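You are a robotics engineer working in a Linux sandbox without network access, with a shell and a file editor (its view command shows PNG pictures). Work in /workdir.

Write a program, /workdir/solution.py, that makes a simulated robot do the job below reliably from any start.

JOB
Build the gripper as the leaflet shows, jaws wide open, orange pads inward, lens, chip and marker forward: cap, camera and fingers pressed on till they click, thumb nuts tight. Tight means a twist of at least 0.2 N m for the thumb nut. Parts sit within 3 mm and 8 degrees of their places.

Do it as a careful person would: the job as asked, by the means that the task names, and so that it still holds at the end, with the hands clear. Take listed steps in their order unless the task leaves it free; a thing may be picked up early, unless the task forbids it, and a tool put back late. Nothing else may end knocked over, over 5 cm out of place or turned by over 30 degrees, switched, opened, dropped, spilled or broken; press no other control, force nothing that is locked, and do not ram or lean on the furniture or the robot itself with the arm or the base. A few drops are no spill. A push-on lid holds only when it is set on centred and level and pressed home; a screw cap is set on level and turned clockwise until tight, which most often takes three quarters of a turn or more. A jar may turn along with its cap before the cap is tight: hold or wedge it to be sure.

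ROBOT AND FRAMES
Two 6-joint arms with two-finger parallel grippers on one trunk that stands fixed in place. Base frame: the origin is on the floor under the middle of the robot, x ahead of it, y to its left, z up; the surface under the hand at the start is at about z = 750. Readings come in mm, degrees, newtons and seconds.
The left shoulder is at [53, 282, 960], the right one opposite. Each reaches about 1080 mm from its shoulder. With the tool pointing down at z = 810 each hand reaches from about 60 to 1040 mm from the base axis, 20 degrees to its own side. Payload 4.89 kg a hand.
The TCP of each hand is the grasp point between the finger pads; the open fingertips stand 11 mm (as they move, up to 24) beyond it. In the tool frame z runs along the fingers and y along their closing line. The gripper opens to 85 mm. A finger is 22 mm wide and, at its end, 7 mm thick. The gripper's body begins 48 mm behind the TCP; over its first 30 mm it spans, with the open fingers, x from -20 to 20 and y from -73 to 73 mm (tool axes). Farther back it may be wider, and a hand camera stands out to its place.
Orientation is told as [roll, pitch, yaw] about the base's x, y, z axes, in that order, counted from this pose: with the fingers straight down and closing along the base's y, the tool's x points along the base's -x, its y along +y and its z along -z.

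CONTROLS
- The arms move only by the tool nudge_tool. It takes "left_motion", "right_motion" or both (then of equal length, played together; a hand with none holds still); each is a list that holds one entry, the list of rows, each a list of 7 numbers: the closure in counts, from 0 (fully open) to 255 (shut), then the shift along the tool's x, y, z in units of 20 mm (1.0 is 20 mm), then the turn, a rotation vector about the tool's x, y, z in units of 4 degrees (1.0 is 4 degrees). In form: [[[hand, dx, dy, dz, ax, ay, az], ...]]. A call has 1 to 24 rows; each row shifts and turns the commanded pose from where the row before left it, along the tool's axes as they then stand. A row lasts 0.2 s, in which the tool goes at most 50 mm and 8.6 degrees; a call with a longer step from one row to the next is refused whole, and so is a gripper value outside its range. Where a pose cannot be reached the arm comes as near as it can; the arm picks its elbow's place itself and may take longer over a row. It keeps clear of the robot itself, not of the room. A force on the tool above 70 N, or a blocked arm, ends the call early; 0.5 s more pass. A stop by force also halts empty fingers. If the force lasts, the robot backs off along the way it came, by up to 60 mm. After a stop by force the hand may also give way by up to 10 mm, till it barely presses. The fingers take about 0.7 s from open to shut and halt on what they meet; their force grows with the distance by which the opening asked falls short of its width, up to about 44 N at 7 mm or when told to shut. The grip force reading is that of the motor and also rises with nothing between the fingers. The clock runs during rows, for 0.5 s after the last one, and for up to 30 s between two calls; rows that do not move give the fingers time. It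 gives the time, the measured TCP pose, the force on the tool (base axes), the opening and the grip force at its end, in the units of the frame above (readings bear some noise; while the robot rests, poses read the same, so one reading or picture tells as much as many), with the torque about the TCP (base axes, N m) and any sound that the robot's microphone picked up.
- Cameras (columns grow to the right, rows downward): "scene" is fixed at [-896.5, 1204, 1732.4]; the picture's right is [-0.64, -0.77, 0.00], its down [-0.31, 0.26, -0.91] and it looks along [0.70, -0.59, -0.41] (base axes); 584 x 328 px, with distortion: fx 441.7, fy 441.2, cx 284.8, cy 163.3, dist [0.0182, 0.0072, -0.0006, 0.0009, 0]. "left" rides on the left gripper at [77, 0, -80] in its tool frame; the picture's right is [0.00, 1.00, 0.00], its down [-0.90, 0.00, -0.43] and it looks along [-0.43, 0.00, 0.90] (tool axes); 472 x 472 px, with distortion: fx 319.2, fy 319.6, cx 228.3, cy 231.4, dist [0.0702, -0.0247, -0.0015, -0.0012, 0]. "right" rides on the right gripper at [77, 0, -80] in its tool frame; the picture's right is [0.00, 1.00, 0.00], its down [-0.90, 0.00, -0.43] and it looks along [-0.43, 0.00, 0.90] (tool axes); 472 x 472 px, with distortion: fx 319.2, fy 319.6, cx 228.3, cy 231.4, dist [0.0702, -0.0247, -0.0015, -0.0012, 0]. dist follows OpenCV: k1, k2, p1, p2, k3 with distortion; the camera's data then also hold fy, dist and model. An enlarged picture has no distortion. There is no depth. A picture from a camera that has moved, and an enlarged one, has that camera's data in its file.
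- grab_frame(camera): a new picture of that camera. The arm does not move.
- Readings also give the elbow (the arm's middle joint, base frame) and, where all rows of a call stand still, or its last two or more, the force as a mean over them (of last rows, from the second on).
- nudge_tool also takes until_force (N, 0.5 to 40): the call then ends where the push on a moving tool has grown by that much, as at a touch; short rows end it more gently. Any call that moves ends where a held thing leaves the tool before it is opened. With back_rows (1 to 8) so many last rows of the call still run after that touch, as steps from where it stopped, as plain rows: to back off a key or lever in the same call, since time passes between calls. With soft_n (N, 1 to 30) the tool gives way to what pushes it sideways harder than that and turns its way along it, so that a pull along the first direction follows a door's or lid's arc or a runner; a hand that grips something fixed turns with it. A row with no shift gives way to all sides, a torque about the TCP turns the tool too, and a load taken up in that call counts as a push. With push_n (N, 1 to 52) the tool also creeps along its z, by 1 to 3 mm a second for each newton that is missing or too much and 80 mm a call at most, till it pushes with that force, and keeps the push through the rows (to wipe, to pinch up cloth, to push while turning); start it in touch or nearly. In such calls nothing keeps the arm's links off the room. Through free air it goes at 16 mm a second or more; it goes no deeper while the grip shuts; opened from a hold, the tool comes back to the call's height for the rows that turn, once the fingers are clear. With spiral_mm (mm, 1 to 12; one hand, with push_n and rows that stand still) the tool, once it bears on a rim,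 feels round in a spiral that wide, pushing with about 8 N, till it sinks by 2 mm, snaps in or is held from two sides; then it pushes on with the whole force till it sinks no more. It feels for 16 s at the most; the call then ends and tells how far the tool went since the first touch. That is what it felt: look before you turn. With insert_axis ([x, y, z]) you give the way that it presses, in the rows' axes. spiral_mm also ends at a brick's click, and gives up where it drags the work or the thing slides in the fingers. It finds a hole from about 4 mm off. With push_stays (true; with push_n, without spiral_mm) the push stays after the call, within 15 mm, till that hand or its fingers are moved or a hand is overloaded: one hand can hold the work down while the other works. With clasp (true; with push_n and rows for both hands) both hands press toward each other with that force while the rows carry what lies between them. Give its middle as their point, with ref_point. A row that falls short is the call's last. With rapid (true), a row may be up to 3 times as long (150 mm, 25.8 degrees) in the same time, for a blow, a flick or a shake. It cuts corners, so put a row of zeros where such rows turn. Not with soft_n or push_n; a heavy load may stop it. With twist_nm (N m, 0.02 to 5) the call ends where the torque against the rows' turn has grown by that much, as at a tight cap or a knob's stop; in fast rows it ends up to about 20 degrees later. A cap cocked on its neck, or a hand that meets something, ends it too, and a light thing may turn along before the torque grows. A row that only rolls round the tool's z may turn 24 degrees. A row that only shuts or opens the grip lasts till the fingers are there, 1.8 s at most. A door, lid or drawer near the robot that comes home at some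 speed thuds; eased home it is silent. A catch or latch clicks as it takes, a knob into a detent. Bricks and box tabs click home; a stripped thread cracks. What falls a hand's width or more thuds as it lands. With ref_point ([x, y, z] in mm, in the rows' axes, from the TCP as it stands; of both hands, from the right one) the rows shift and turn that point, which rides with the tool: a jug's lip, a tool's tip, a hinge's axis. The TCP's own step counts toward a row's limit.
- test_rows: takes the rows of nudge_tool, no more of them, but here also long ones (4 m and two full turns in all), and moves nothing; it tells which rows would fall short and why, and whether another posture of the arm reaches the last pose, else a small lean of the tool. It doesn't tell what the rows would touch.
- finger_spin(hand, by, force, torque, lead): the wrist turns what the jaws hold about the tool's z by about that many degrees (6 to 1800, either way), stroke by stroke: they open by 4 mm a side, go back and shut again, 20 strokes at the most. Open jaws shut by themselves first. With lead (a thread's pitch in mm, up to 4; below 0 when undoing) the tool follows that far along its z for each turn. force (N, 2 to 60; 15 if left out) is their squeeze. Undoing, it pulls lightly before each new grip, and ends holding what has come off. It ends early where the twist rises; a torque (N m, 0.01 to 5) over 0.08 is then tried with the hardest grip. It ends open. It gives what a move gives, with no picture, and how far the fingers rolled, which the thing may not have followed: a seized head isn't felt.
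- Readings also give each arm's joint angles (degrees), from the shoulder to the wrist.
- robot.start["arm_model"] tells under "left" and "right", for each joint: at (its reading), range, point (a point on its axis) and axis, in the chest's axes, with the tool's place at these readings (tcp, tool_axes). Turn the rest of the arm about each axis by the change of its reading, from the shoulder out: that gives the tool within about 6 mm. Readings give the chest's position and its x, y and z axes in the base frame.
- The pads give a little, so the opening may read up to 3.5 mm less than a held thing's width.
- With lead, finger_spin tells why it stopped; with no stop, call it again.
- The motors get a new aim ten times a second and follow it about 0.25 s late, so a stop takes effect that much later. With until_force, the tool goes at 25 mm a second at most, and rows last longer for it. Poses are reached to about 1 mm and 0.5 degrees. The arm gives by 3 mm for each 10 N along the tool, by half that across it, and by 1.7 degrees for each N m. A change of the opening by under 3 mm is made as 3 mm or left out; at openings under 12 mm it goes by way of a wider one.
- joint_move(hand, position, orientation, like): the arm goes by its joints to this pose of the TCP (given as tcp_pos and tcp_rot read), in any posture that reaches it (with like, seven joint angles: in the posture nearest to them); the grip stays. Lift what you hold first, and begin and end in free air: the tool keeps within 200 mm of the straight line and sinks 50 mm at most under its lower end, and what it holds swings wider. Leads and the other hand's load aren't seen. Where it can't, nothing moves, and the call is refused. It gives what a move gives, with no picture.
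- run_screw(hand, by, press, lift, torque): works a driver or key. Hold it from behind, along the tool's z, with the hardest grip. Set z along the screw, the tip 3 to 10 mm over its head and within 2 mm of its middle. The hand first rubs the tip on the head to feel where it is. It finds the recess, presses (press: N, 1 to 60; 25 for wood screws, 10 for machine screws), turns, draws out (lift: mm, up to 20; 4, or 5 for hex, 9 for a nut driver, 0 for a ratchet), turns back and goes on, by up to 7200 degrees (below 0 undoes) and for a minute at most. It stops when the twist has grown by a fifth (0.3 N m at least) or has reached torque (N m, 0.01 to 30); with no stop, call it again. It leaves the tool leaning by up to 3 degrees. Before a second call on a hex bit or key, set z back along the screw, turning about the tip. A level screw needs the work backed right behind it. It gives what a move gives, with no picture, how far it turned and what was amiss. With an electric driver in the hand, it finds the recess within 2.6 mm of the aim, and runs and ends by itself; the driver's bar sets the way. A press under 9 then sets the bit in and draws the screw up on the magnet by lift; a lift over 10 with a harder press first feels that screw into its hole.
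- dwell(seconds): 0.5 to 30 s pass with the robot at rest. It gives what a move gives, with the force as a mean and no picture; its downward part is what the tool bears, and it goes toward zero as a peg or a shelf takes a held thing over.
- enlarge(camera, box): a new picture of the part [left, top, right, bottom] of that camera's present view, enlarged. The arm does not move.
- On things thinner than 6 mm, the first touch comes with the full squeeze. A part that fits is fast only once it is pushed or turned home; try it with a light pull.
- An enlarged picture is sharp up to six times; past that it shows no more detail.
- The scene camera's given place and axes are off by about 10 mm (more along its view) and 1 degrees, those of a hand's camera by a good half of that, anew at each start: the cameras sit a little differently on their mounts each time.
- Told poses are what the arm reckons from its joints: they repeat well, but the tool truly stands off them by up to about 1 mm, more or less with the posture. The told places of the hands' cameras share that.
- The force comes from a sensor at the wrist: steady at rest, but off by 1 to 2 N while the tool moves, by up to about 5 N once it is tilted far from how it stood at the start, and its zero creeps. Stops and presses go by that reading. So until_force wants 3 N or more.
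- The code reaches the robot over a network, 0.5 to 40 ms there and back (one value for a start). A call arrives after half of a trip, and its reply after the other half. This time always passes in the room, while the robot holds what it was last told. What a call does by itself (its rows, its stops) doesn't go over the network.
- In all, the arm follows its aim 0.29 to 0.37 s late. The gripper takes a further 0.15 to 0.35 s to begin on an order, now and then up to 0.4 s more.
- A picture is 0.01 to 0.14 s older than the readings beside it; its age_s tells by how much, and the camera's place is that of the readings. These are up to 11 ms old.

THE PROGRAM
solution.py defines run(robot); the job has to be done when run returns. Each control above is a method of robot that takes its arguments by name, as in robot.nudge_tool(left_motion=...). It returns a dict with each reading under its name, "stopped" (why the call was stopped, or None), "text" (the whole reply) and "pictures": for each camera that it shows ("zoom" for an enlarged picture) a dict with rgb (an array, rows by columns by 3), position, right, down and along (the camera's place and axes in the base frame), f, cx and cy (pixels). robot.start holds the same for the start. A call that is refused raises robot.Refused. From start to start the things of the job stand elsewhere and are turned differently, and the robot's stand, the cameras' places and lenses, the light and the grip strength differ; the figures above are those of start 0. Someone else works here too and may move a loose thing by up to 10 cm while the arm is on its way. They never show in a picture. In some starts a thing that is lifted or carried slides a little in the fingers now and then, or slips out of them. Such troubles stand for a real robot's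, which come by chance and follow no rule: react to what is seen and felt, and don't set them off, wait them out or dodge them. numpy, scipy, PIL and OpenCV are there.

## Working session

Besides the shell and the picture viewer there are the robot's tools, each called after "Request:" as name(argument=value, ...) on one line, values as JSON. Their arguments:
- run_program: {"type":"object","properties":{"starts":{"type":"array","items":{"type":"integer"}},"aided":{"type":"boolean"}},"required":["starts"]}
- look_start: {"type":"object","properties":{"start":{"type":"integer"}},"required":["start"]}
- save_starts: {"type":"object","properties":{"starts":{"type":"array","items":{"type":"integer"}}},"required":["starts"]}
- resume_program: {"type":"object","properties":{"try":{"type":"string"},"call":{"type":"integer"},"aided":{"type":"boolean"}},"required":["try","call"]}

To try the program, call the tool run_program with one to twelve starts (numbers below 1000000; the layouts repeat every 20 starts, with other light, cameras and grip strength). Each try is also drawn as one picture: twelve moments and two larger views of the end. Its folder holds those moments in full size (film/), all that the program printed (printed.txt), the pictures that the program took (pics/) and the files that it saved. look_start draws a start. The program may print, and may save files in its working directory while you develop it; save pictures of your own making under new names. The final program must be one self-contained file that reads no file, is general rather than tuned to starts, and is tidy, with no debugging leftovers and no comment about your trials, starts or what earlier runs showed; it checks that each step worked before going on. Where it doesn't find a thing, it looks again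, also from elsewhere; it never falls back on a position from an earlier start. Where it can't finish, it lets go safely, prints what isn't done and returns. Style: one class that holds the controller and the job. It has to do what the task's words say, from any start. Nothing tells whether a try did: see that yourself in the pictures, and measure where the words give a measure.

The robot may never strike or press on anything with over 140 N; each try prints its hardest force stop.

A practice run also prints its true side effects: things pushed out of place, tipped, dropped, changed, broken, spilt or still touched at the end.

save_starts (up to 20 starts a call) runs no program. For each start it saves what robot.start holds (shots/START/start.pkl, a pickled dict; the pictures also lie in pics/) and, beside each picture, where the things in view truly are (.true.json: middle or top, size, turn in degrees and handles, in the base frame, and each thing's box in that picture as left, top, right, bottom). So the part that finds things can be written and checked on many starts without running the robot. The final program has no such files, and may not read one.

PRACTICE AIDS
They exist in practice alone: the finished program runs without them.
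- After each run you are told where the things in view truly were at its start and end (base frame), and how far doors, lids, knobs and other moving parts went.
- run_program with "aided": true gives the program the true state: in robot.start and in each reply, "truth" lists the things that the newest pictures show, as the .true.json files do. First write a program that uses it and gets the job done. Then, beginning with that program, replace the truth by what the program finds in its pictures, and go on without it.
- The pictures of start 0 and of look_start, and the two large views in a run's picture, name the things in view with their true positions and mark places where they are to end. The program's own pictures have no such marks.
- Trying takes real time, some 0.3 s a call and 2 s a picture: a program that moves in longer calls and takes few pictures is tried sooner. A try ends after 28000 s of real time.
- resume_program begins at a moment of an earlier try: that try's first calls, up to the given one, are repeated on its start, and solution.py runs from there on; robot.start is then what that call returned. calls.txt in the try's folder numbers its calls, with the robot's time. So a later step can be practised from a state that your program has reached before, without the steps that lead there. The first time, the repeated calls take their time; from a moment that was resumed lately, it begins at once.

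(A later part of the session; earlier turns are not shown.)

```bash
cd /workdir; grep -h '^T[01]' $(ls -d runs/* | tail -4 | sed 's|$|/printed.txt|'); cat $(ls -d runs/* | tail -1)/printed.txt
```

```text
T0 1798163707.639669
T1 1798163757.9454622 50.30579376220703
T0 1798163706.550128
T1 1798163759.8983138 53.348186016082764
T0 1798163706.6850154
T1 1798163756.6460085 49.96099376678467
T0 1798163704.3191633
T1 1798163754.4462903 50.127127170562744
T0 1798163704.3191633
go 1.4 [0.  0.4 0. ] [0.1 0.  0.3] [8.9, 16.1, 0.0, 100.6, 116.7, 89.9, -21.4]
rel0.3 2.3 [0.1 0.4 0.1] [0.2 0.  0.1] [8.8, 16.1, 0.0, 100.7, 116.8, 89.8, -21.3]
rel0.3 3.1 [0.1 0.3 0.4] [0.1 0.  0.1] [8.8, 16.1, 0.0, 100.7, 116.8, 89.8, -21.3]
rel0.3 3.9 [ 0.2  0.2 -0.3] [0.2 0.  0.1] [8.8, 16.1, 0.0, 100.8, 116.9, 89.8, -21.3]
rel0.3 4.7 [ 0.2  0.2 -0.6] [0.1 0.  0.1] [8.8, 16.1, 0.0, 100.8, 116.9, 89.8, -21.3]
rel0.3 5.6 [0.3 0.3 0.4] [0.1 0.  0.1] [8.8, 16.1, 0.0, 100.7, 116.8, 89.8, -21.3]
rel0.3 6.4 [0.3 0.3 0.1] [0.2 0.  0.1] [8.8, 16.1, 0.0, 100.7, 116.8, 89.8, -21.3]
rel1 7.2 [ 0.2  0.6 -0.2] [0.2 0.  0.1] [8.8, 16.1, 0.0, 100.8, 116.9, 89.8, -21.3]
rel1 8.0 [ 0.3  0.  -0.2] [0.2 0.  0.1] [8.8, 16.2, 0.0, 100.9, 117.1, 89.8, -21.3]
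rel1 8.8 [ 0.2  0.2 -0.3] [0.1 0.  0.1] [8.8, 16.3, 0.0, 100.9, 117.2, 89.8, -21.3]
rel1 9.7 [ 0.1  0.3 -0.3] [0.1 0.  0.1] [8.8, 16.2, 0.0, 100.9, 117.1, 89.8, -21.3]
rel1 10.5 [ 0.   0.2 -0.5] [0.1 0.  0.1] [8.8, 16.1, 0.0, 100.8, 116.9, 89.8, -21.3]
rel1 11.3 [ 0.3  0.4 -0.2] [0.1 0.  0.1] [8.8, 16.1, 0.0, 100.7, 116.8, 89.8, -21.3]
rel3 12.1 [ 0.   0.4 -0.4] [0.2 0.  0.1] [8.8, 16.3, 0.0, 100.9, 117.2, 89.8, -21.3]
rel3 13.0 [ 0.3  0.3 -0.4] [ 0.1 -0.1  0.1] [8.8, 16.5, 0.0, 101.2, 117.7, 89.8, -21.3]
rel3 13.8 [ 0.1  0.5 -0.4] [0.2 0.  0.1] [8.8, 16.7, 0.0, 101.4, 118.1, 89.8, -21.3]
rel3 14.6 [ 0.1  0.5 -0.5] [ 0.1 -0.1  0.1] [8.8, 16.5, 0.0, 101.2, 117.6, 89.8, -21.3]
rel3 15.4 [ 0.2  0.4 -0.3] [0.2 0.  0.1] [8.8, 16.3, 0.0, 100.9, 117.2, 89.8, -21.3]
rel3 16.2 [ 0.   0.2 -0.1] [0.1 0.  0.1] [8.8, 16.1, 0.0, 100.7, 116.8, 89.8, -21.3]
rel10 17.1 [ 0.2  0.5 -0.6] [0.2 0.  0.1] [8.9, 16.7, 0.0, 101.5, 118.2, 89.8, -21.3]
rel10 17.9 [ 0.3  0.3 -0.2] [0.2 0.  0.1] [8.9, 17.4, 0.0, 102.2, 119.6, 89.8, -21.3]
rel10 18.7 [ 0.5  0.5 -0.3] [0.2 0.  0.1] [8.9, 18.1, 0.0, 102.9, 121.0, 89.8, -21.3]
rel10 19.5 [ 0.2  0.5 -0.1] [ 0.1 -0.1  0.1] [8.9, 17.3, 0.0, 102.3, 119.6, 89.8, -21.3]
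rel10 20.4 [-0.1  0.3 -0.1] [ 0.1 -0.1  0.1] [8.9, 16.7, 0.0, 101.5, 118.2, 89.8, -21.3]
rel10 21.2 [-0.2  0.4 -0.3] [0.1 0.  0.1] [8.9, 16.0, 0.0, 100.8, 116.8, 89.8, -21.3]
rel30 22.0 [-0.1  0.5  0.1] [0.2 0.  0.1] [8.9, 18.1, 0.0, 103.0, 121.0, 89.8, -21.3]
rel30 22.8 [ 0.1  0.4 -0.3] [0.2 0.  0.1] [8.9, 20.3, 0.0, 105.0, 125.3, 89.8, -21.3]
rel30 23.6 [0.1 0.5 0.2] [0.2 0.  0.1] [8.9, 22.9, 0.0, 106.6, 129.4, 89.8, -21.3]
rel30 24.5 [ 0.   0.5 -0.4] [ 0.1 -0.1  0.1] [8.9, 20.3, 0.0, 105.0, 125.4, 89.8, -21.3]
rel30 25.3 [ 0.2  0.6 -0.6] [ 0.1 -0.1  0.1] [8.9, 18.1, 0.0, 103.1, 121.2, 89.8, -21.3]
rel30 26.1 [ 0.1  0.2 -0.2] [ 0.1 -0.1  0.1] [8.9, 16.1, 0.0, 100.8, 116.8, 89.8, -21.3]
abs3 26.9 [0.  0.4 0.4] [0.2 0.  0.1] [8.8, 16.2, 0.0, 100.9, 117.1, 89.8, -21.3]
abs3 27.8 [-0.5 -0.6 -0.7] [-0.4 -0.1 -0.3] [8.9, 16.3, 0.0, 101.5, 118.1, 90.3, -20.7]
abs3 28.6 [0.4 0.2 0.3] [ 0.1 -0.1  0.1] [8.8, 16.6, 0.0, 101.4, 118.0, 89.8, -21.3]
abs3 29.4 [0.1 0.  0.3] [0.  0.5 0.1] [8.9, 16.6, 0.0, 100.7, 116.9, 90.1, -21.2]
abs3 30.2 [ 0.2 -0.1 -0.2] [0.2 0.  0.1] [8.8, 16.2, 0.0, 101.0, 117.2, 89.8, -21.3]
abs3 31.0 [-0.1 -0.1  0.1] [-0.4 -0.1 -0.4] [9.0, 16.0, 0.0, 100.9, 117.1, 90.3, -20.7]
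abs10 31.9 [ 0.   0.1 -0.3] [0.2 0.  0.1] [8.8, 16.7, 0.0, 101.5, 118.2, 89.8, -21.3]
abs10 32.7 [0.2 0.2 0.4] [0.2 0.  0.1] [8.8, 17.3, 0.0, 102.2, 119.5, 89.8, -21.3]
abs10 33.5 [-0.5 -0.6 -0.3] [-0.4 -0.2  0.1] [9.0, 17.9, 0.0, 103.3, 121.5, 90.3, -21.2]
abs10 34.3 [-0.1  0.3  0.2] [ 0.1 -0.1  0.1] [8.8, 17.3, 0.0, 102.3, 119.7, 89.9, -21.3]
abs10 35.1 [ 0.1  0.2 -0.5] [ 0.   0.3 -0.3] [9.0, 16.9, 0.0, 101.3, 117.9, 90.1, -20.8]
abs10 36.0 [0.1 0.3 0. ] [ 0.1 -0.3  0.2] [8.8, 15.9, 0.0, 100.9, 117.1, 89.8, -21.4]
abs30 36.8 [-0.1  0.   0.5] [ 0.   0.2 -0.2] [8.9, 18.1, 0.0, 102.8, 120.7, 90.1, -20.9]
abs30 37.6 [0.4 0.  0.3] [0.  0.1 0.3] [8.9, 20.4, 0.0, 104.8, 125.1, 90.1, -21.4]
abs30 38.4 [ 0.1 -0.3 -0.5] [ 0.   0.2 -0.2] [8.9, 23.0, 0.0, 106.6, 129.4, 90.1, -20.9]
abs30 39.3 [-0.1 -0.5 -0.1] [ 0.1 -0.4 -0.2] [8.7, 20.2, 0.0, 105.4, 125.8, 89.8, -21.0]
abs30 40.1 [-0.3  0.1  0.6] [0.  0.1 0.3] [8.9, 18.0, 0.0, 102.9, 120.8, 90.1, -21.3]
abs30 40.9 [-0.1  0.2 -0.6] [-0.1  0.  -0.2] [8.9, 16.1, 0.0, 100.7, 116.8, 90.1, -20.9]
T1 1798163754.4462903 50.127127170562744
```

```bash
cd /workdir
cat > dev/base.py <<'EOF'
import numpy as np, json, pickle
from scipy.spatial.transform import Rotation as Rot
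R0=np.diag([-1.,1.,-1.])
def rpy2R(r): return Rot.from_euler('xyz',r,degrees=True).as_matrix()@R0
def R2rpy(R): return Rot.from_matrix(R@R0.T).as_euler('xyz',degrees=True)
CAMP=np.array([77.,0,-80]); CAMA=np.array([-0.4305,0,0.9026])
class B:
    def __init__(s,robot):
        s.r=robot; s.last=robot.start
        s.grip={'left':0,'right':0}
        s.cmd={h:s.pose(h) for h in s.grip}
        s.shots=[]; s.logf=open('log.txt','w')
    def log(s,*a): print(*a,file=s.logf,flush=True)
    def pose(s,h):
        return np.array(s.last[h+'_tcp_pos'],float), rpy2R(s.last[h+'_tcp_rot'])
    def rows(s,h,p,R,step=45,astep=8,g=None):
        p0,R0_=s.cmd[h]
        rv=Rot.from_matrix(R0_.T@R).as_rotvec()
        n=int(max(1,np.ceil(np.linalg.norm(p-p0)/step),np.ceil(np.degrees(np.linalg.norm(rv))/astep)))
        out=[];Rc=R0_
        for i in range(n):
            d=Rc.T@((p-p0)/n)/20
            out.append([s.grip[h] if g is None else g,*d.tolist(),*(np.degrees(rv)/n/4).tolist()])
            Rc=Rc@Rot.from_rotvec(rv/n).as_matrix()
        return out
    def go(s,h,p,rpy,step=45,**kw):
        R=rpy2R(rpy) if np.ndim(rpy)==1 else rpy
        p=np.array(p,float)
        rows=s.rows(h,p,R,step=step)
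        for i in range(0,len(rows),24):
            s.last=s.r.nudge_tool(**{h+'_motion':[rows[i:i+24]]},**kw)
        s.cmd[h]=(p,R)
        if s.last['stopped'] or np.linalg.norm(s.pose(h)[0]-p)>2.5:
            s.log('OFF',h,p,s.pose(h)[0],s.last['stopped'],[l for l in s.last['text'].split('\n') if 'short' in l]); s.cmd[h]=s.pose(h)
        return s.last
    def setgrip(s,h,g):
        s.grip[h]=g; s.last=s.r.nudge_tool(**{h+'_motion':[[[g,0,0,0,0,0,0]]]})
    def view(s,h,T,d,yaw,pitch,roll=0):
        R=Rot.from_euler('ZYX',[yaw,pitch,roll],degrees=True).as_matrix()@R0
        p=np.array(T,float)-R@CAMA*d-R@CAMP
        s.go(h,p,R); s.last=s.r.dwell(seconds=0.5)
    def shot(s,h,tag,box=None):
        r=s.r.grab_frame(camera=h) if box is None else s.r.enlarge(camera=h,box=[float(x) for x in box])
        pic=dict(r['pictures'][h if box is None else 'zoom']); pic.update(tag=tag,hand=h,truth=r.get('truth'),read={k:v for k,v in s.last.items() if k not in('pictures','truth','text')})
        s.shots.append(pic); return pic
    def zoom_on(s,h,tag,T,radius):
        p,R=s.pose(h); c=p+R@CAMP
        ax=np.array([R[:,1],R@np.array([-0.9026,0,-0.4305]),R@CAMA]); q=ax@(np.array(T)-c)
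        u,v,r=228+319*q[0]/q[2],231+319*q[1]/q[2],max(39.5,319*radius/q[2])
        u=np.clip(u,r,472-r);v=np.clip(v,r,472-r)
        return s.shot(h,tag,[u-r,v-r,u+r,v+r])
    def save(s): pickle.dump(s.shots,open('shots.pkl','wb'))
EOF
cat dev/base.py > solution.py; cat >> solution.py <<'EOF'
def run(robot):
    b=B(robot)
    tr=robot.start['truth']; body=np.array(tr[0]['centre'])
    b.go('left',[560,430,1050],[0,0,0])
    h='right'
    T=body+[0,0,10]
    for yaw,pitch,d in [(0,25,330),(0,0,330),(-40,-15,260),(-80,-25,260),(-120,-15,260),(-120,25,230),(-50,25,230),(0,25,230),(40,-20,260),(85,-25,260),(130,-10,260),(130,25,230)]:
        b.view(h,T,d,yaw,pitch); b.shot(h,'body')
        for dx,dy in ((-1,-1),(1,-1),(-1,1),(1,1)):
            w=319*110/d; u=228+dx*w/2*0.9; v=231+dy*w/2*0.9
            b.shot(h,'bodyz',[u-w/2*1.1,v-w/2*1.1,u+w/2*1.1,v+w/2*1.1])
    b.go(h,[560,-100,1000],[0,0,60]);b.go(h,[560,-100,1000],[0,0,0])
    b.go(h,[520,20,1000],[0,0,0])
    for g in (0,60,120,180,255):
        b.setgrip(h,g); b.shot(h,'fing%d'%g)
    b.setgrip(h,0)
    b.go(h,[560,-80,950],[0,0,0])
    # the other camera looks at this hand
    L='left'
    b.go(L,[560,250,1050],[0,0,-90])
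    b.view(L,[560,-80,1020],420,-90,-60); b.shot(L,'hand')
    for yaw in (0,90):
        b.go(h,[560,-80,950],[0,0,yaw])
        for g in (0,85,170,255):
            b.setgrip(h,g); 
            if g in(0,255): b.shot(L,'hand')
            b.zoom_on(L,'handz',[560,-80,985],85)
    b.save()
EOF
```

```text
(no output)
```

Request:
run_program(starts=[1], aided=true)

```text
start 1: the program ran to its end; ended at 73 s after 126 calls; force stops 0; side effects: none; picture: runs/008_start1/film.png
truly, at the start (base frame, mm): gripper body middle [584.0, 59.0, 789.0], turned -141.0 degrees; gear motor middle [476.0, 474.0, 772.0], turned -75.0 degrees; pinion gear middle [540.0, 386.0, 764.0], turned -97.0 degrees; gear rack middle [593.0, 382.0, 774.0], turned -89.0 degrees; guide roller middle [659.0, 470.0, 756.0], turned -83.0 degrees; cover strip middle [518.0, -192.0, 763.0], turned -90.0 degrees; rubber fingertip middle [488.0, -331.0, 774.0], turned -14.0 degrees; gear rack middle [596.0, 260.0, 774.0], turned -89.0 degrees; guide roller middle [535.0, 296.0, 764.0], turned 106.0 degrees; cover strip middle [576.0, -192.0, 763.0], turned -90.0 degrees; rubber fingertip middle [591.0, -339.0, 774.0], turned -35.0 degrees; marker tile middle [630.0, -310.0, 785.0], turned -90.0 degrees; driver card middle [688.0, -310.0, 785.0], turned -90.0 degrees; shaft cap middle [469.0, 420.0, 765.0], turned -23.0 degrees; thumb nut middle [684.0, 395.0, 765.0], turned 127.0 degrees; gripper finger middle [463.0, -120.0, 765.0], turned -27.0 degrees
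truly, at the end (base frame, mm): gripper body middle [584.0, 59.0, 789.0], turned -141.0 degrees; gear motor middle [476.0, 474.0, 772.0], turned -75.0 degrees; pinion gear middle [540.0, 386.0, 764.0], turned -97.0 degrees; gear rack middle [593.0, 382.0, 774.0], turned -89.0 degrees; cover strip middle [518.0, -192.0, 763.0], turned -90.0 degrees; rubber fingertip middle [488.0, -331.0, 774.0], turned -14.0 degrees; gear rack middle [596.0, 260.0, 774.0], turned -89.0 degrees; cover strip middle [576.0, -192.0, 763.0], turned -90.0 degrees; rubber fingertip middle [591.0, -339.0, 774.0], turned -35.0 degrees; marker tile middle [630.0, -310.0, 785.0], turned -90.0 degrees; driver card middle [688.0, -310.0, 785.0], turned -90.0 degrees; shaft cap middle [469.0, 420.0, 765.0], turned -23.0 degrees; thumb nut middle [684.0, 395.0, 765.0], turned 127.0 degrees; gripper finger middle [463.0, -120.0, 765.0], turned -27.0 degrees; thumb nut middle [689.0, 210.0, 765.0], turned -146.0 degrees; gripper finger middle [668.0, -243.0, 769.0], turned -59.0 degrees
```

```bash
cd /workdir; d=$(ls -d runs/* | tail -1); ls $d; cat $d/log.txt; cat > dev/sm.py <<'EOF'
import sys,pickle,numpy as np
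from PIL import Image, ImageDraw
def sm(ims,out,cols=3,size=472,labels=None):
    rows=(len(ims)+cols-1)//cols
    M=Image.new('RGB',(cols*size,rows*size))
    for i,a in enumerate(ims):
        im=Image.fromarray(np.clip(a,0,255).astype(np.uint8)); s=size/max(im.size); im=im.resize((int(im.size[0]*s),int(im.size[1]*s)),Image.LANCZOS)
        if labels: ImageDraw.Draw(im).text((3,3),str(labels[i]),fill=(255,255,0))
        M.paste(im,((i%cols)*size,(i//cols)*size))
    M.save(out)
def gam(a,g=0.6): return 255*(a/255.)**g
EOF
python3 -c "
import sys;sys.path.insert(0,'dev')
from sm import *
S=pickle.load(open('$d/shots.pkl','rb'))
I=[i for i,s in enumerate(S) if s['tag']=='body']; sm([S[i]['rgb'] for i in I],'pics/a.png',4,380,I)
I=[i for i,s in enumerate(S) if s['tag'].startswith('hand')]; sm([gam(S[i]['rgb']) for i in I],'pics/b.png',4,380,I)
"
```

```text
calls.txt
film
film.png
log.txt
pics
printed.txt
shots.pkl
solution.py
```

View /workdir/pics/a.png

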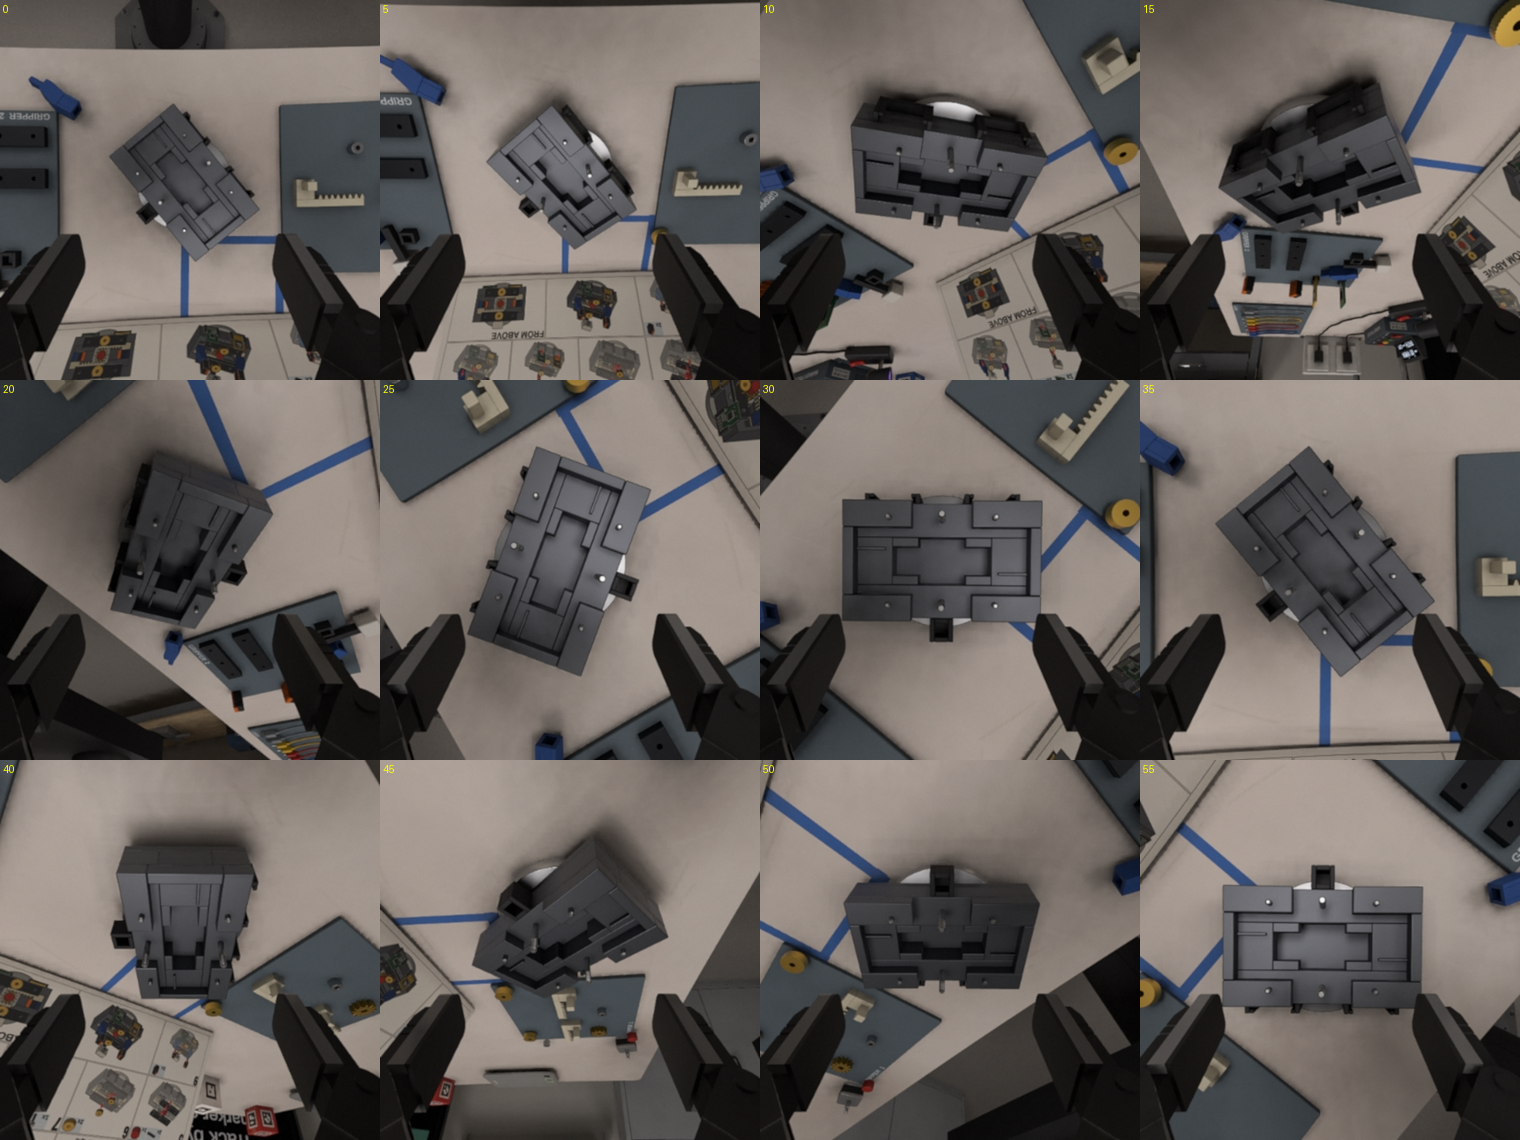

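View /workdir/pics/b.png

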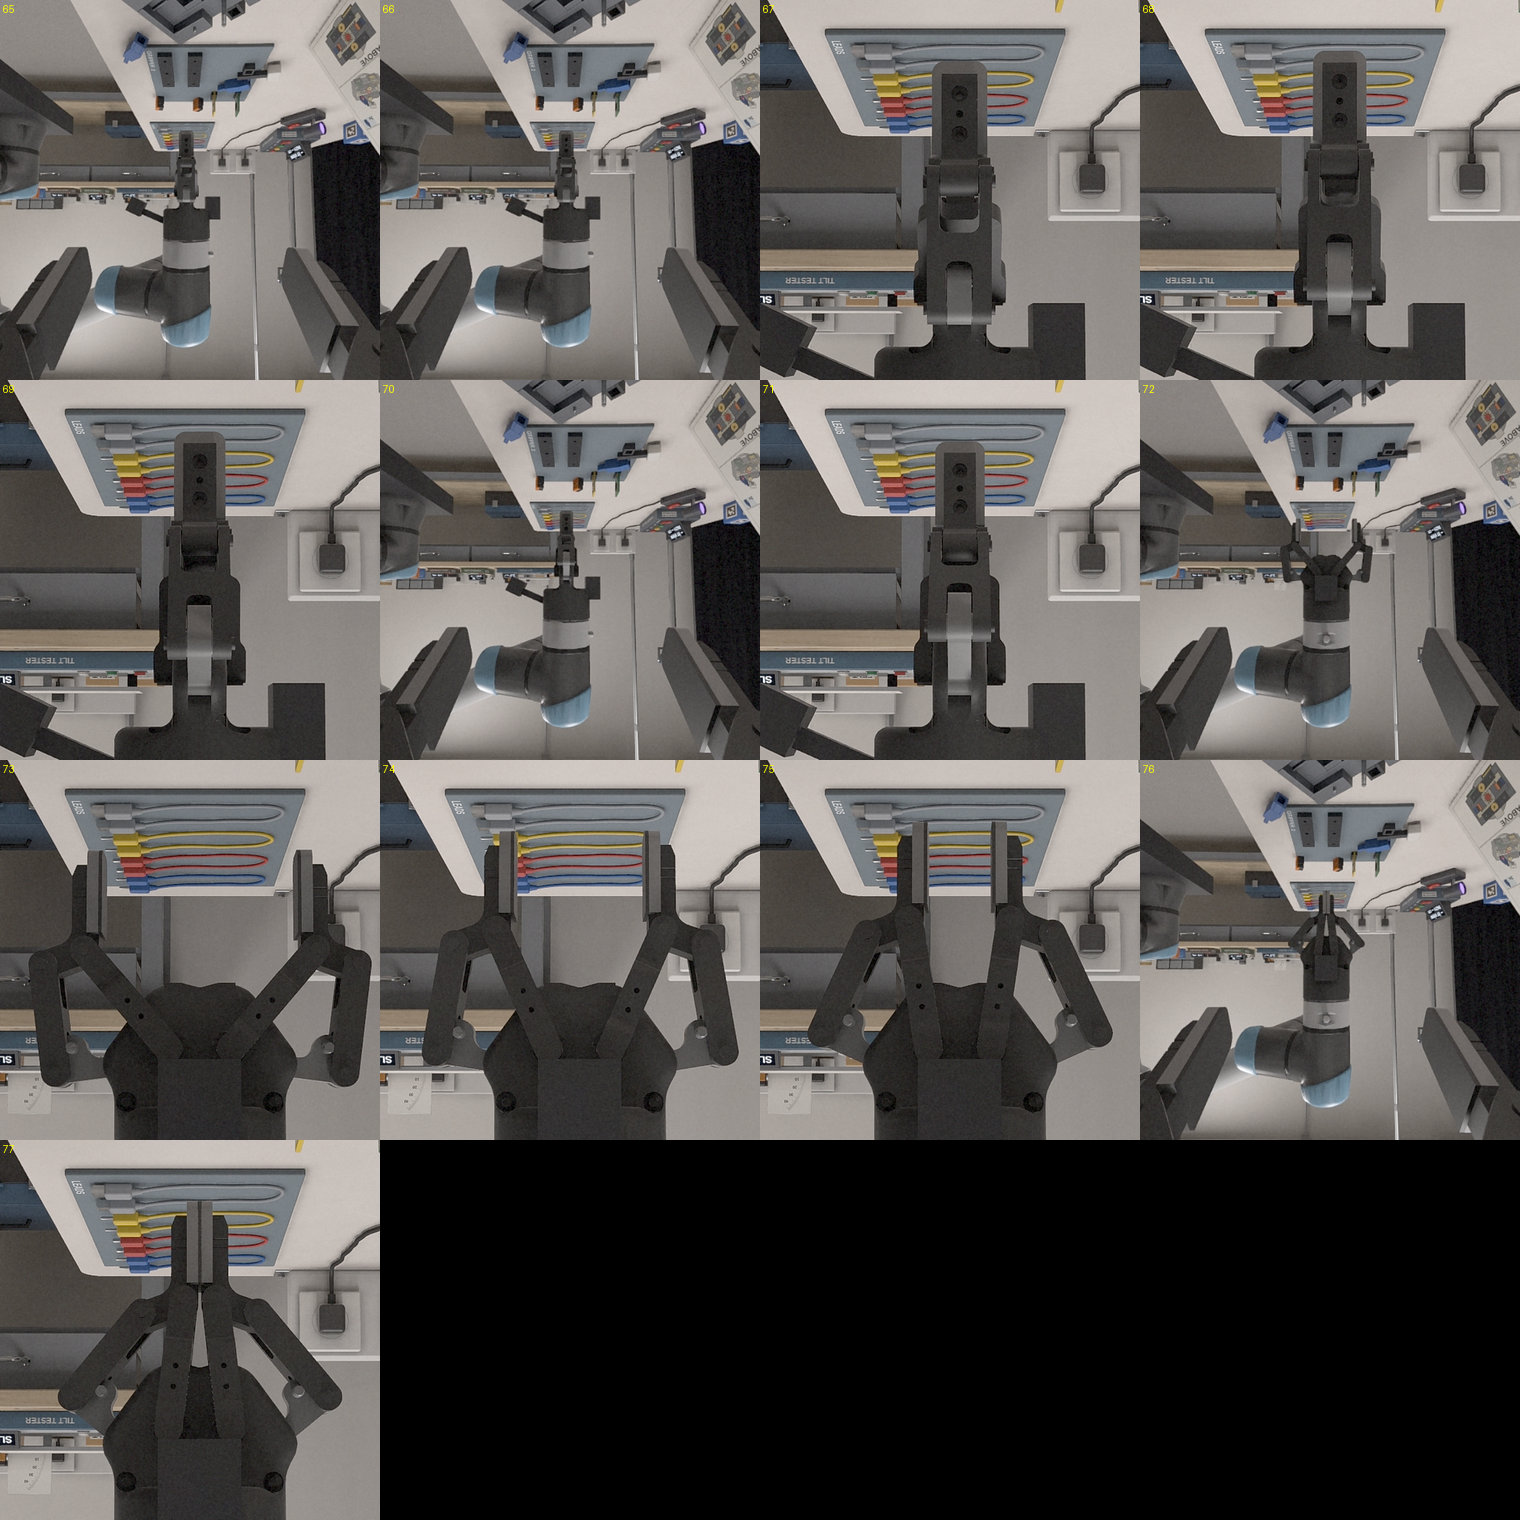

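```bash
cd /workdir; cat dev/base.py > solution.py; cat >> solution.py <<'EOF'
def run(robot):
    b=B(robot)
    tr=robot.start['truth']; body=np.array(tr[0]['centre'])
    key=tuple(int(x) for x in body[:2])
    jobs={(584,59):[('left','motor',[476,474,772],45),('left','pinion',[540,386,764],30),('left','rack',[593,382,770],60),('left','roller',[535,296,764],20),('left','cap',[469,420,765],20),('left','nut',[684,395,765],25),
                    ('right','cover',[576,-192,763],72),('right','tip',[488,-331,774],30),('right','finger',[463,-120,765],52),('right','tile',[630,-310,785],42),('right','card',[688,-310,785],42)],
          (590,-78):[('left','roller',[514,289,758],20),('left','rack',[576,96,771],60),('left','motor',[557,376,777],45),('right','tip',[504,-410,761],30),('right','finger',[790,-399,761],52)],
          (669,-22):[('left','cap',[511,156,760],20),('left','pinion',[524,362,763],30),('right','cover',[515,-280,761],72)],
          (692,-110):[('right','camera',[600,-285,770],65),('right','tip',[728,-526,766],30),('left','nut',[789,241,765],25)]}[key]
    b.go('left',[560,430,1050],[0,0,0]); b.go('right',[560,-350,1050],[0,0,0])
    for h,name,T,rad in jobs:
        views=[(0,25,200),(0,-22,200),(-75,-22,200),(-150,-15,200),(-60,25,200),(75,-22,200),(150,-15,200),(75,10,200)]
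        if T[0]>750: views=[(0,0,200),(0,-22,200),(-60,-22,200),(-20,0,200),(60,-22,200),(20,0,200)]
        for yaw,pitch,d in views:
            if abs(yaw)>140 and T[0]>600: yaw*=0.8; pitch=-5
            b.view(h,T,d,yaw,pitch)
            if name in('motor','rack','cover','finger','camera'): b.shot(h,'wide')
            b.zoom_on(h,name,T,rad)
        b.go(h,[560,430 if h=='left' else -350,1000],[0,0,0])
    b.save()
EOF
```

```text
(no output)
```

Request:
run_program(starts=[1,2,7,4], aided=true)

```text
start 1: the program ran to its end; ended at 353 s after 309 calls; force stops 0; side effects: none; picture: runs/009_start1/film.png
truly, at the start (base frame, mm): gripper body middle [584.0, 59.0, 789.0], turned -141.0 degrees; gear motor middle [476.0, 474.0, 772.0], turned -75.0 degrees; pinion gear middle [540.0, 386.0, 764.0], turned -97.0 degrees; gear rack middle [593.0, 382.0, 774.0], turned -89.0 degrees; guide roller middle [659.0, 470.0, 756.0], turned -83.0 degrees; cover strip middle [518.0, -192.0, 763.0], turned -90.0 degrees; rubber fingertip middle [488.0, -331.0, 774.0], turned -14.0 degrees; gear rack middle [596.0, 260.0, 774.0], turned -89.0 degrees; guide roller middle [535.0, 296.0, 764.0], turned 106.0 degrees; cover strip middle [576.0, -192.0, 763.0], turned -90.0 degrees; rubber fingertip middle [591.0, -339.0, 774.0], turned -35.0 degrees; marker tile middle [630.0, -310.0, 785.0], turned -90.0 degrees; driver card middle [688.0, -310.0, 785.0], turned -90.0 degrees; shaft cap middle [469.0, 420.0, 765.0], turned -23.0 degrees; thumb nut middle [684.0, 395.0, 765.0], turned 127.0 degrees; gripper finger middle [463.0, -120.0, 765.0], turned -27.0 degrees
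truly, at the end (base frame, mm): gripper body middle [584.0, 59.0, 789.0], turned -141.0 degrees; gear motor middle [559.0, 480.0, 772.0], turned -75.0 degrees; pinion gear middle [540.0, 386.0, 764.0], turned -97.0 degrees; gear rack middle [593.0, 382.0, 774.0], turned -89.0 degrees; guide roller middle [659.0, 470.0, 756.0], turned -83.0 degrees; cover strip middle [518.0, -192.0, 763.0], turned -90.0 degrees; rubber fingertip middle [488.0, -331.0, 774.0], turned -14.0 degrees; gear rack middle [596.0, 260.0, 774.0], turned -89.0 degrees; guide roller middle [535.0, 296.0, 764.0], turned 106.0 degrees; cover strip middle [576.0, -192.0, 763.0], turned -90.0 degrees; rubber fingertip middle [591.0, -339.0, 774.0], turned -35.0 degrees; marker tile middle [630.0, -310.0, 785.0], turned -90.0 degrees; driver card middle [688.0, -310.0, 785.0], turned -90.0 degrees; shaft cap middle [469.0, 420.0, 765.0], turned -23.0 degrees; thumb nut middle [684.0, 395.0, 765.0], turned 127.0 degrees; gripper finger middle [463.0, -120.0, 765.0], turned -27.0 degrees

start 2: the program ran to its end; ended at 158 s after 143 calls; force stops 0; side effects: none; picture: runs/009_start2/film.png
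truly, at the start (base frame, mm): gripper body middle [590.0, -78.0, 789.0], turned -146.0 degrees; gear motor middle [557.0, 376.0, 777.0], turned -120.0 degrees; pinion gear middle [652.0, 323.0, 764.0], turned 73.0 degrees; gear rack middle [738.0, 365.0, 773.0], turned 25.0 degrees; guide roller middle [514.0, 289.0, 758.0], turned -94.0 degrees; cover strip middle [522.0, -294.0, 762.0], turned -43.0 degrees; rubber fingertip middle [504.0, -410.0, 761.0], turned -85.0 degrees; gear rack middle [576.0, 96.0, 771.0], turned 83.0 degrees; guide roller middle [640.0, 271.0, 764.0], turned 153.0 degrees; cover strip middle [626.0, -292.0, 763.0], turned -90.0 degrees; rubber fingertip middle [603.0, -422.0, 774.0], turned 175.0 degrees; marker tile middle [680.0, -410.0, 785.0], turned -90.0 degrees; driver card middle [738.0, -410.0, 785.0], turned -90.0 degrees; shaft cap middle [662.0, 179.0, 765.0], turned -92.0 degrees; thumb nut middle [728.0, 296.0, 765.0], turned -65.0 degrees; gripper finger middle [790.0, -399.0, 761.0], turned -157.0 degrees
truly, at the end (base frame, mm): gripper body middle [590.0, -78.0, 789.0], turned -146.0 degrees; gear motor middle [557.0, 376.0, 777.0], turned -120.0 degrees; pinion gear middle [652.0, 323.0, 764.0], turned 73.0 degrees; gear rack middle [738.0, 365.0, 773.0], turned 25.0 degrees; guide roller middle [514.0, 289.0, 758.0], turned -94.0 degrees; cover strip middle [522.0, -294.0, 762.0], turned -43.0 degrees; rubber fingertip middle [504.0, -410.0, 761.0], turned -85.0 degrees; gear rack middle [576.0, 96.0, 771.0], turned 83.0 degrees; guide roller middle [640.0, 271.0, 764.0], turned 153.0 degrees; cover strip middle [626.0, -292.0, 763.0], turned -90.0 degrees; rubber fingertip middle [603.0, -422.0, 774.0],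 turned 175.0 degrees; marker tile middle [680.0, -410.0, 785.0], turned -90.0 degrees; driver card middle [738.0, -410.0, 785.0], turned -90.0 degrees; shaft cap middle [662.0, 179.0, 765.0], turned -92.0 degrees; thumb nut middle [728.0, 296.0, 765.0], turned -65.0 degrees; gripper finger middle [790.0, -399.0, 761.0], turned -157.0 degrees

start 7: the program ran to its end; ended at 102 s after 85 calls; force stops 0; side effects: none; picture: runs/009_start7/film.png
truly, at the start (base frame, mm): gripper body middle [669.0, -22.0, 789.0], turned -24.0 degrees; gear motor middle [597.0, 427.0, 777.0], turned -146.0 degrees; pinion gear middle [524.0, 362.0, 763.0], turned -78.0 degrees; gear rack middle [653.0, 348.0, 774.0], turned -94.0 degrees; guide roller middle [610.0, 360.0, 764.0], turned 126.0 degrees; cover strip middle [515.0, -280.0, 761.0], turned -120.0 degrees; rubber fingertip middle [668.0, -217.0, 774.0], turned 34.0 degrees; gear rack middle [662.0, 163.0, 774.0], turned 130.0 degrees; guide roller middle [727.0, 305.0, 764.0], turned 27.0 degrees; cover strip middle [626.0, -242.0, 763.0], turned -90.0 degrees; rubber fingertip middle [633.0, -382.0, 774.0], turned -104.0 degrees; marker tile middle [680.0, -360.0, 785.0], turned -90.0 degrees; driver card middle [738.0, -360.0, 785.0], turned -90.0 degrees; shaft cap middle [511.0, 156.0, 760.0], turned -11.0 degrees; thumb nut middle [742.0, 239.0, 765.0], turned -100.0 degrees; gripper finger middle [792.0, -244.0, 761.0], turned 174.0 degrees
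truly, at the end (base frame, mm): gripper body middle [669.0, -22.0, 789.0], turned -24.0 degrees; gear motor middle [597.0, 427.0, 777.0], turned -146.0 degrees; pinion gear middle [524.0, 362.0, 763.0], turned -78.0 degrees; gear rack middle [653.0, 348.0, 774.0], turned -94.0 degrees; guide roller middle [610.0, 360.0, 764.0], turned 126.0 degrees; cover strip middle [515.0, -280.0, 761.0], turned -120.0 degrees; rubber fingertip middle [668.0, -217.0, 774.0], turned 34.0 degrees; gear rack middle [662.0, 163.0, 774.0], turned 130.0 degrees; guide roller middle [727.0, 305.0, 764.0], turned 27.0 degrees; cover strip middle [626.0, -242.0, 763.0], turned -90.0 degrees; rubber fingertip middle [633.0, -382.0, 774.0], turned -104.0 degrees; marker tile middle [680.0, -360.0, 785.0], turned -90.0 degrees; driver card middle [738.0, -360.0, 785.0], turned -90.0 degrees; thumb nut middle [742.0, 239.0, 765.0], turned -100.0 degrees; gripper finger middle [792.0, -244.0, 761.0], turned 174.0 degrees; thumb nut middle [544.0, 233.0, 765.0], turned 100.0 degrees

start 4: the program ran to its end; ended at 85 s after 79 calls; force stops 0; side effects: none; picture: runs/009_start4/film.png
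truly, at the start (base frame, mm): gripper body middle [692.0, -110.0, 789.0], turned 120.0 degrees; gear motor middle [642.0, 278.0, 780.0], turned -60.0 degrees; pinion gear middle [630.0, 190.0, 764.0], turned -80.0 degrees; gear rack middle [706.0, 253.0, 774.0], turned -90.0 degrees; guide roller middle [756.0, 197.0, 764.0], turned -137.0 degrees; cover strip middle [597.0, -387.0, 763.0], turned 92.0 degrees; rubber fingertip middle [728.0, -526.0, 766.0], turned -119.0 degrees; gear rack middle [706.0, 131.0, 774.0], turned -90.0 degrees; guide roller middle [750.0, 296.0, 764.0], turned -32.0 degrees; cover strip middle [646.0, -399.0, 763.0], turned 94.0 degrees; rubber fingertip middle [692.0, -457.0, 774.0], turned -87.0 degrees; marker tile middle [730.0, -460.0, 785.0], turned -90.0 degrees; driver card middle [788.0, -460.0, 785.0], turned -90.0 degrees; shaft cap middle [661.0, 90.0, 765.0], turned -172.0 degrees; thumb nut middle [789.0, 241.0, 765.0], turned -8.0 degrees; gripper finger middle [830.0, -376.0, 766.0], turned 164.0 degrees
truly, at the end (base frame, mm): gripper body middle [692.0, -110.0, 789.0], turned 120.0 degrees; gear motor middle [642.0, 278.0, 780.0], turned -60.0 degrees; pinion gear middle [630.0, 190.0, 764.0], turned -80.0 degrees; gear rack middle [706.0, 253.0, 774.0], turned -90.0 degrees; guide roller middle [756.0, 197.0, 764.0], turned -137.0 degrees; cover strip middle [597.0, -387.0, 763.0], turned 92.0 degrees; rubber fingertip middle [728.0, -526.0, 766.0], turned -119.0 degrees; gear rack middle [706.0, 131.0, 774.0], turned -90.0 degrees; guide roller middle [750.0, 296.0, 764.0], turned -32.0 degrees; cover strip middle [646.0, -399.0, 763.0], turned 94.0 degrees; rubber fingertip middle [692.0, -457.0, 774.0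], turned -87.0 degrees; marker tile middle [730.0, -460.0, 785.0], turned -90.0 degrees; driver card middle [788.0, -460.0, 785.0], turned -90.0 degrees; shaft cap middle [661.0, 90.0, 765.0], turned -172.0 degrees; thumb nut middle [789.0, 241.0, 765.0], turned -8.0 degrees; gripper finger middle [830.0, -376.0, 766.0], turned 164.0 degrees
```

```bash
cd /workdir; cut -c1-200 runs/009*/log.txt; python3 -c "
import sys;sys.path.insert(0,'dev')
from sm import *
names={}
for st in (1,2,7,4):
    S=pickle.load(open(f'runs/009_start{st}/shots.pkl','rb'))
    for s in S:
        for t in s['truth']: names[t['name']]=t
print(names.keys()); print([t for n,t in names.items() if 'cam' in n])
S=pickle.load(open(f'runs/009_start1/shots.pkl','rb'))
I=[i for i,s in enumerate(S) if s['tag']!='wide']; I=[i for k,i in enumerate(I) if k%8 in (0,1,2,5,6)]
sm([gam(S[i]['rgb'],.8) for i in I[:30]],'pics/a.png',5,300,I[:30]); sm([gam(S[i]['rgb'],.7) for i in I[30:]],'pics/b.png',5,300,I[30:])
"
```

```text
OFF left [574.23418681 386.         858.94788493] [576.6 387.1 859.3] None []
OFF left [ 560.  430. 1000.] [ 557.8  431.4 1000.4] None []
OFF right [ 560. -350. 1000.] [ 557.7 -348.5 1000.4] None []
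OFF left [578.19824443 104.2039599  871.57307375] [576.  104.8 873. ] None []
OFF right [ 762.23418681 -526.          860.94788493] [ 760.5 -525.2  862.8] None []
dict_keys(['gripper body', 'gear motor', 'pinion gear', 'gear rack', 'cover strip', 'rubber fingertip', 'marker tile', 'driver card', 'shaft cap', 'thumb nut', 'gripper finger', 'guide roller'])
[]
```

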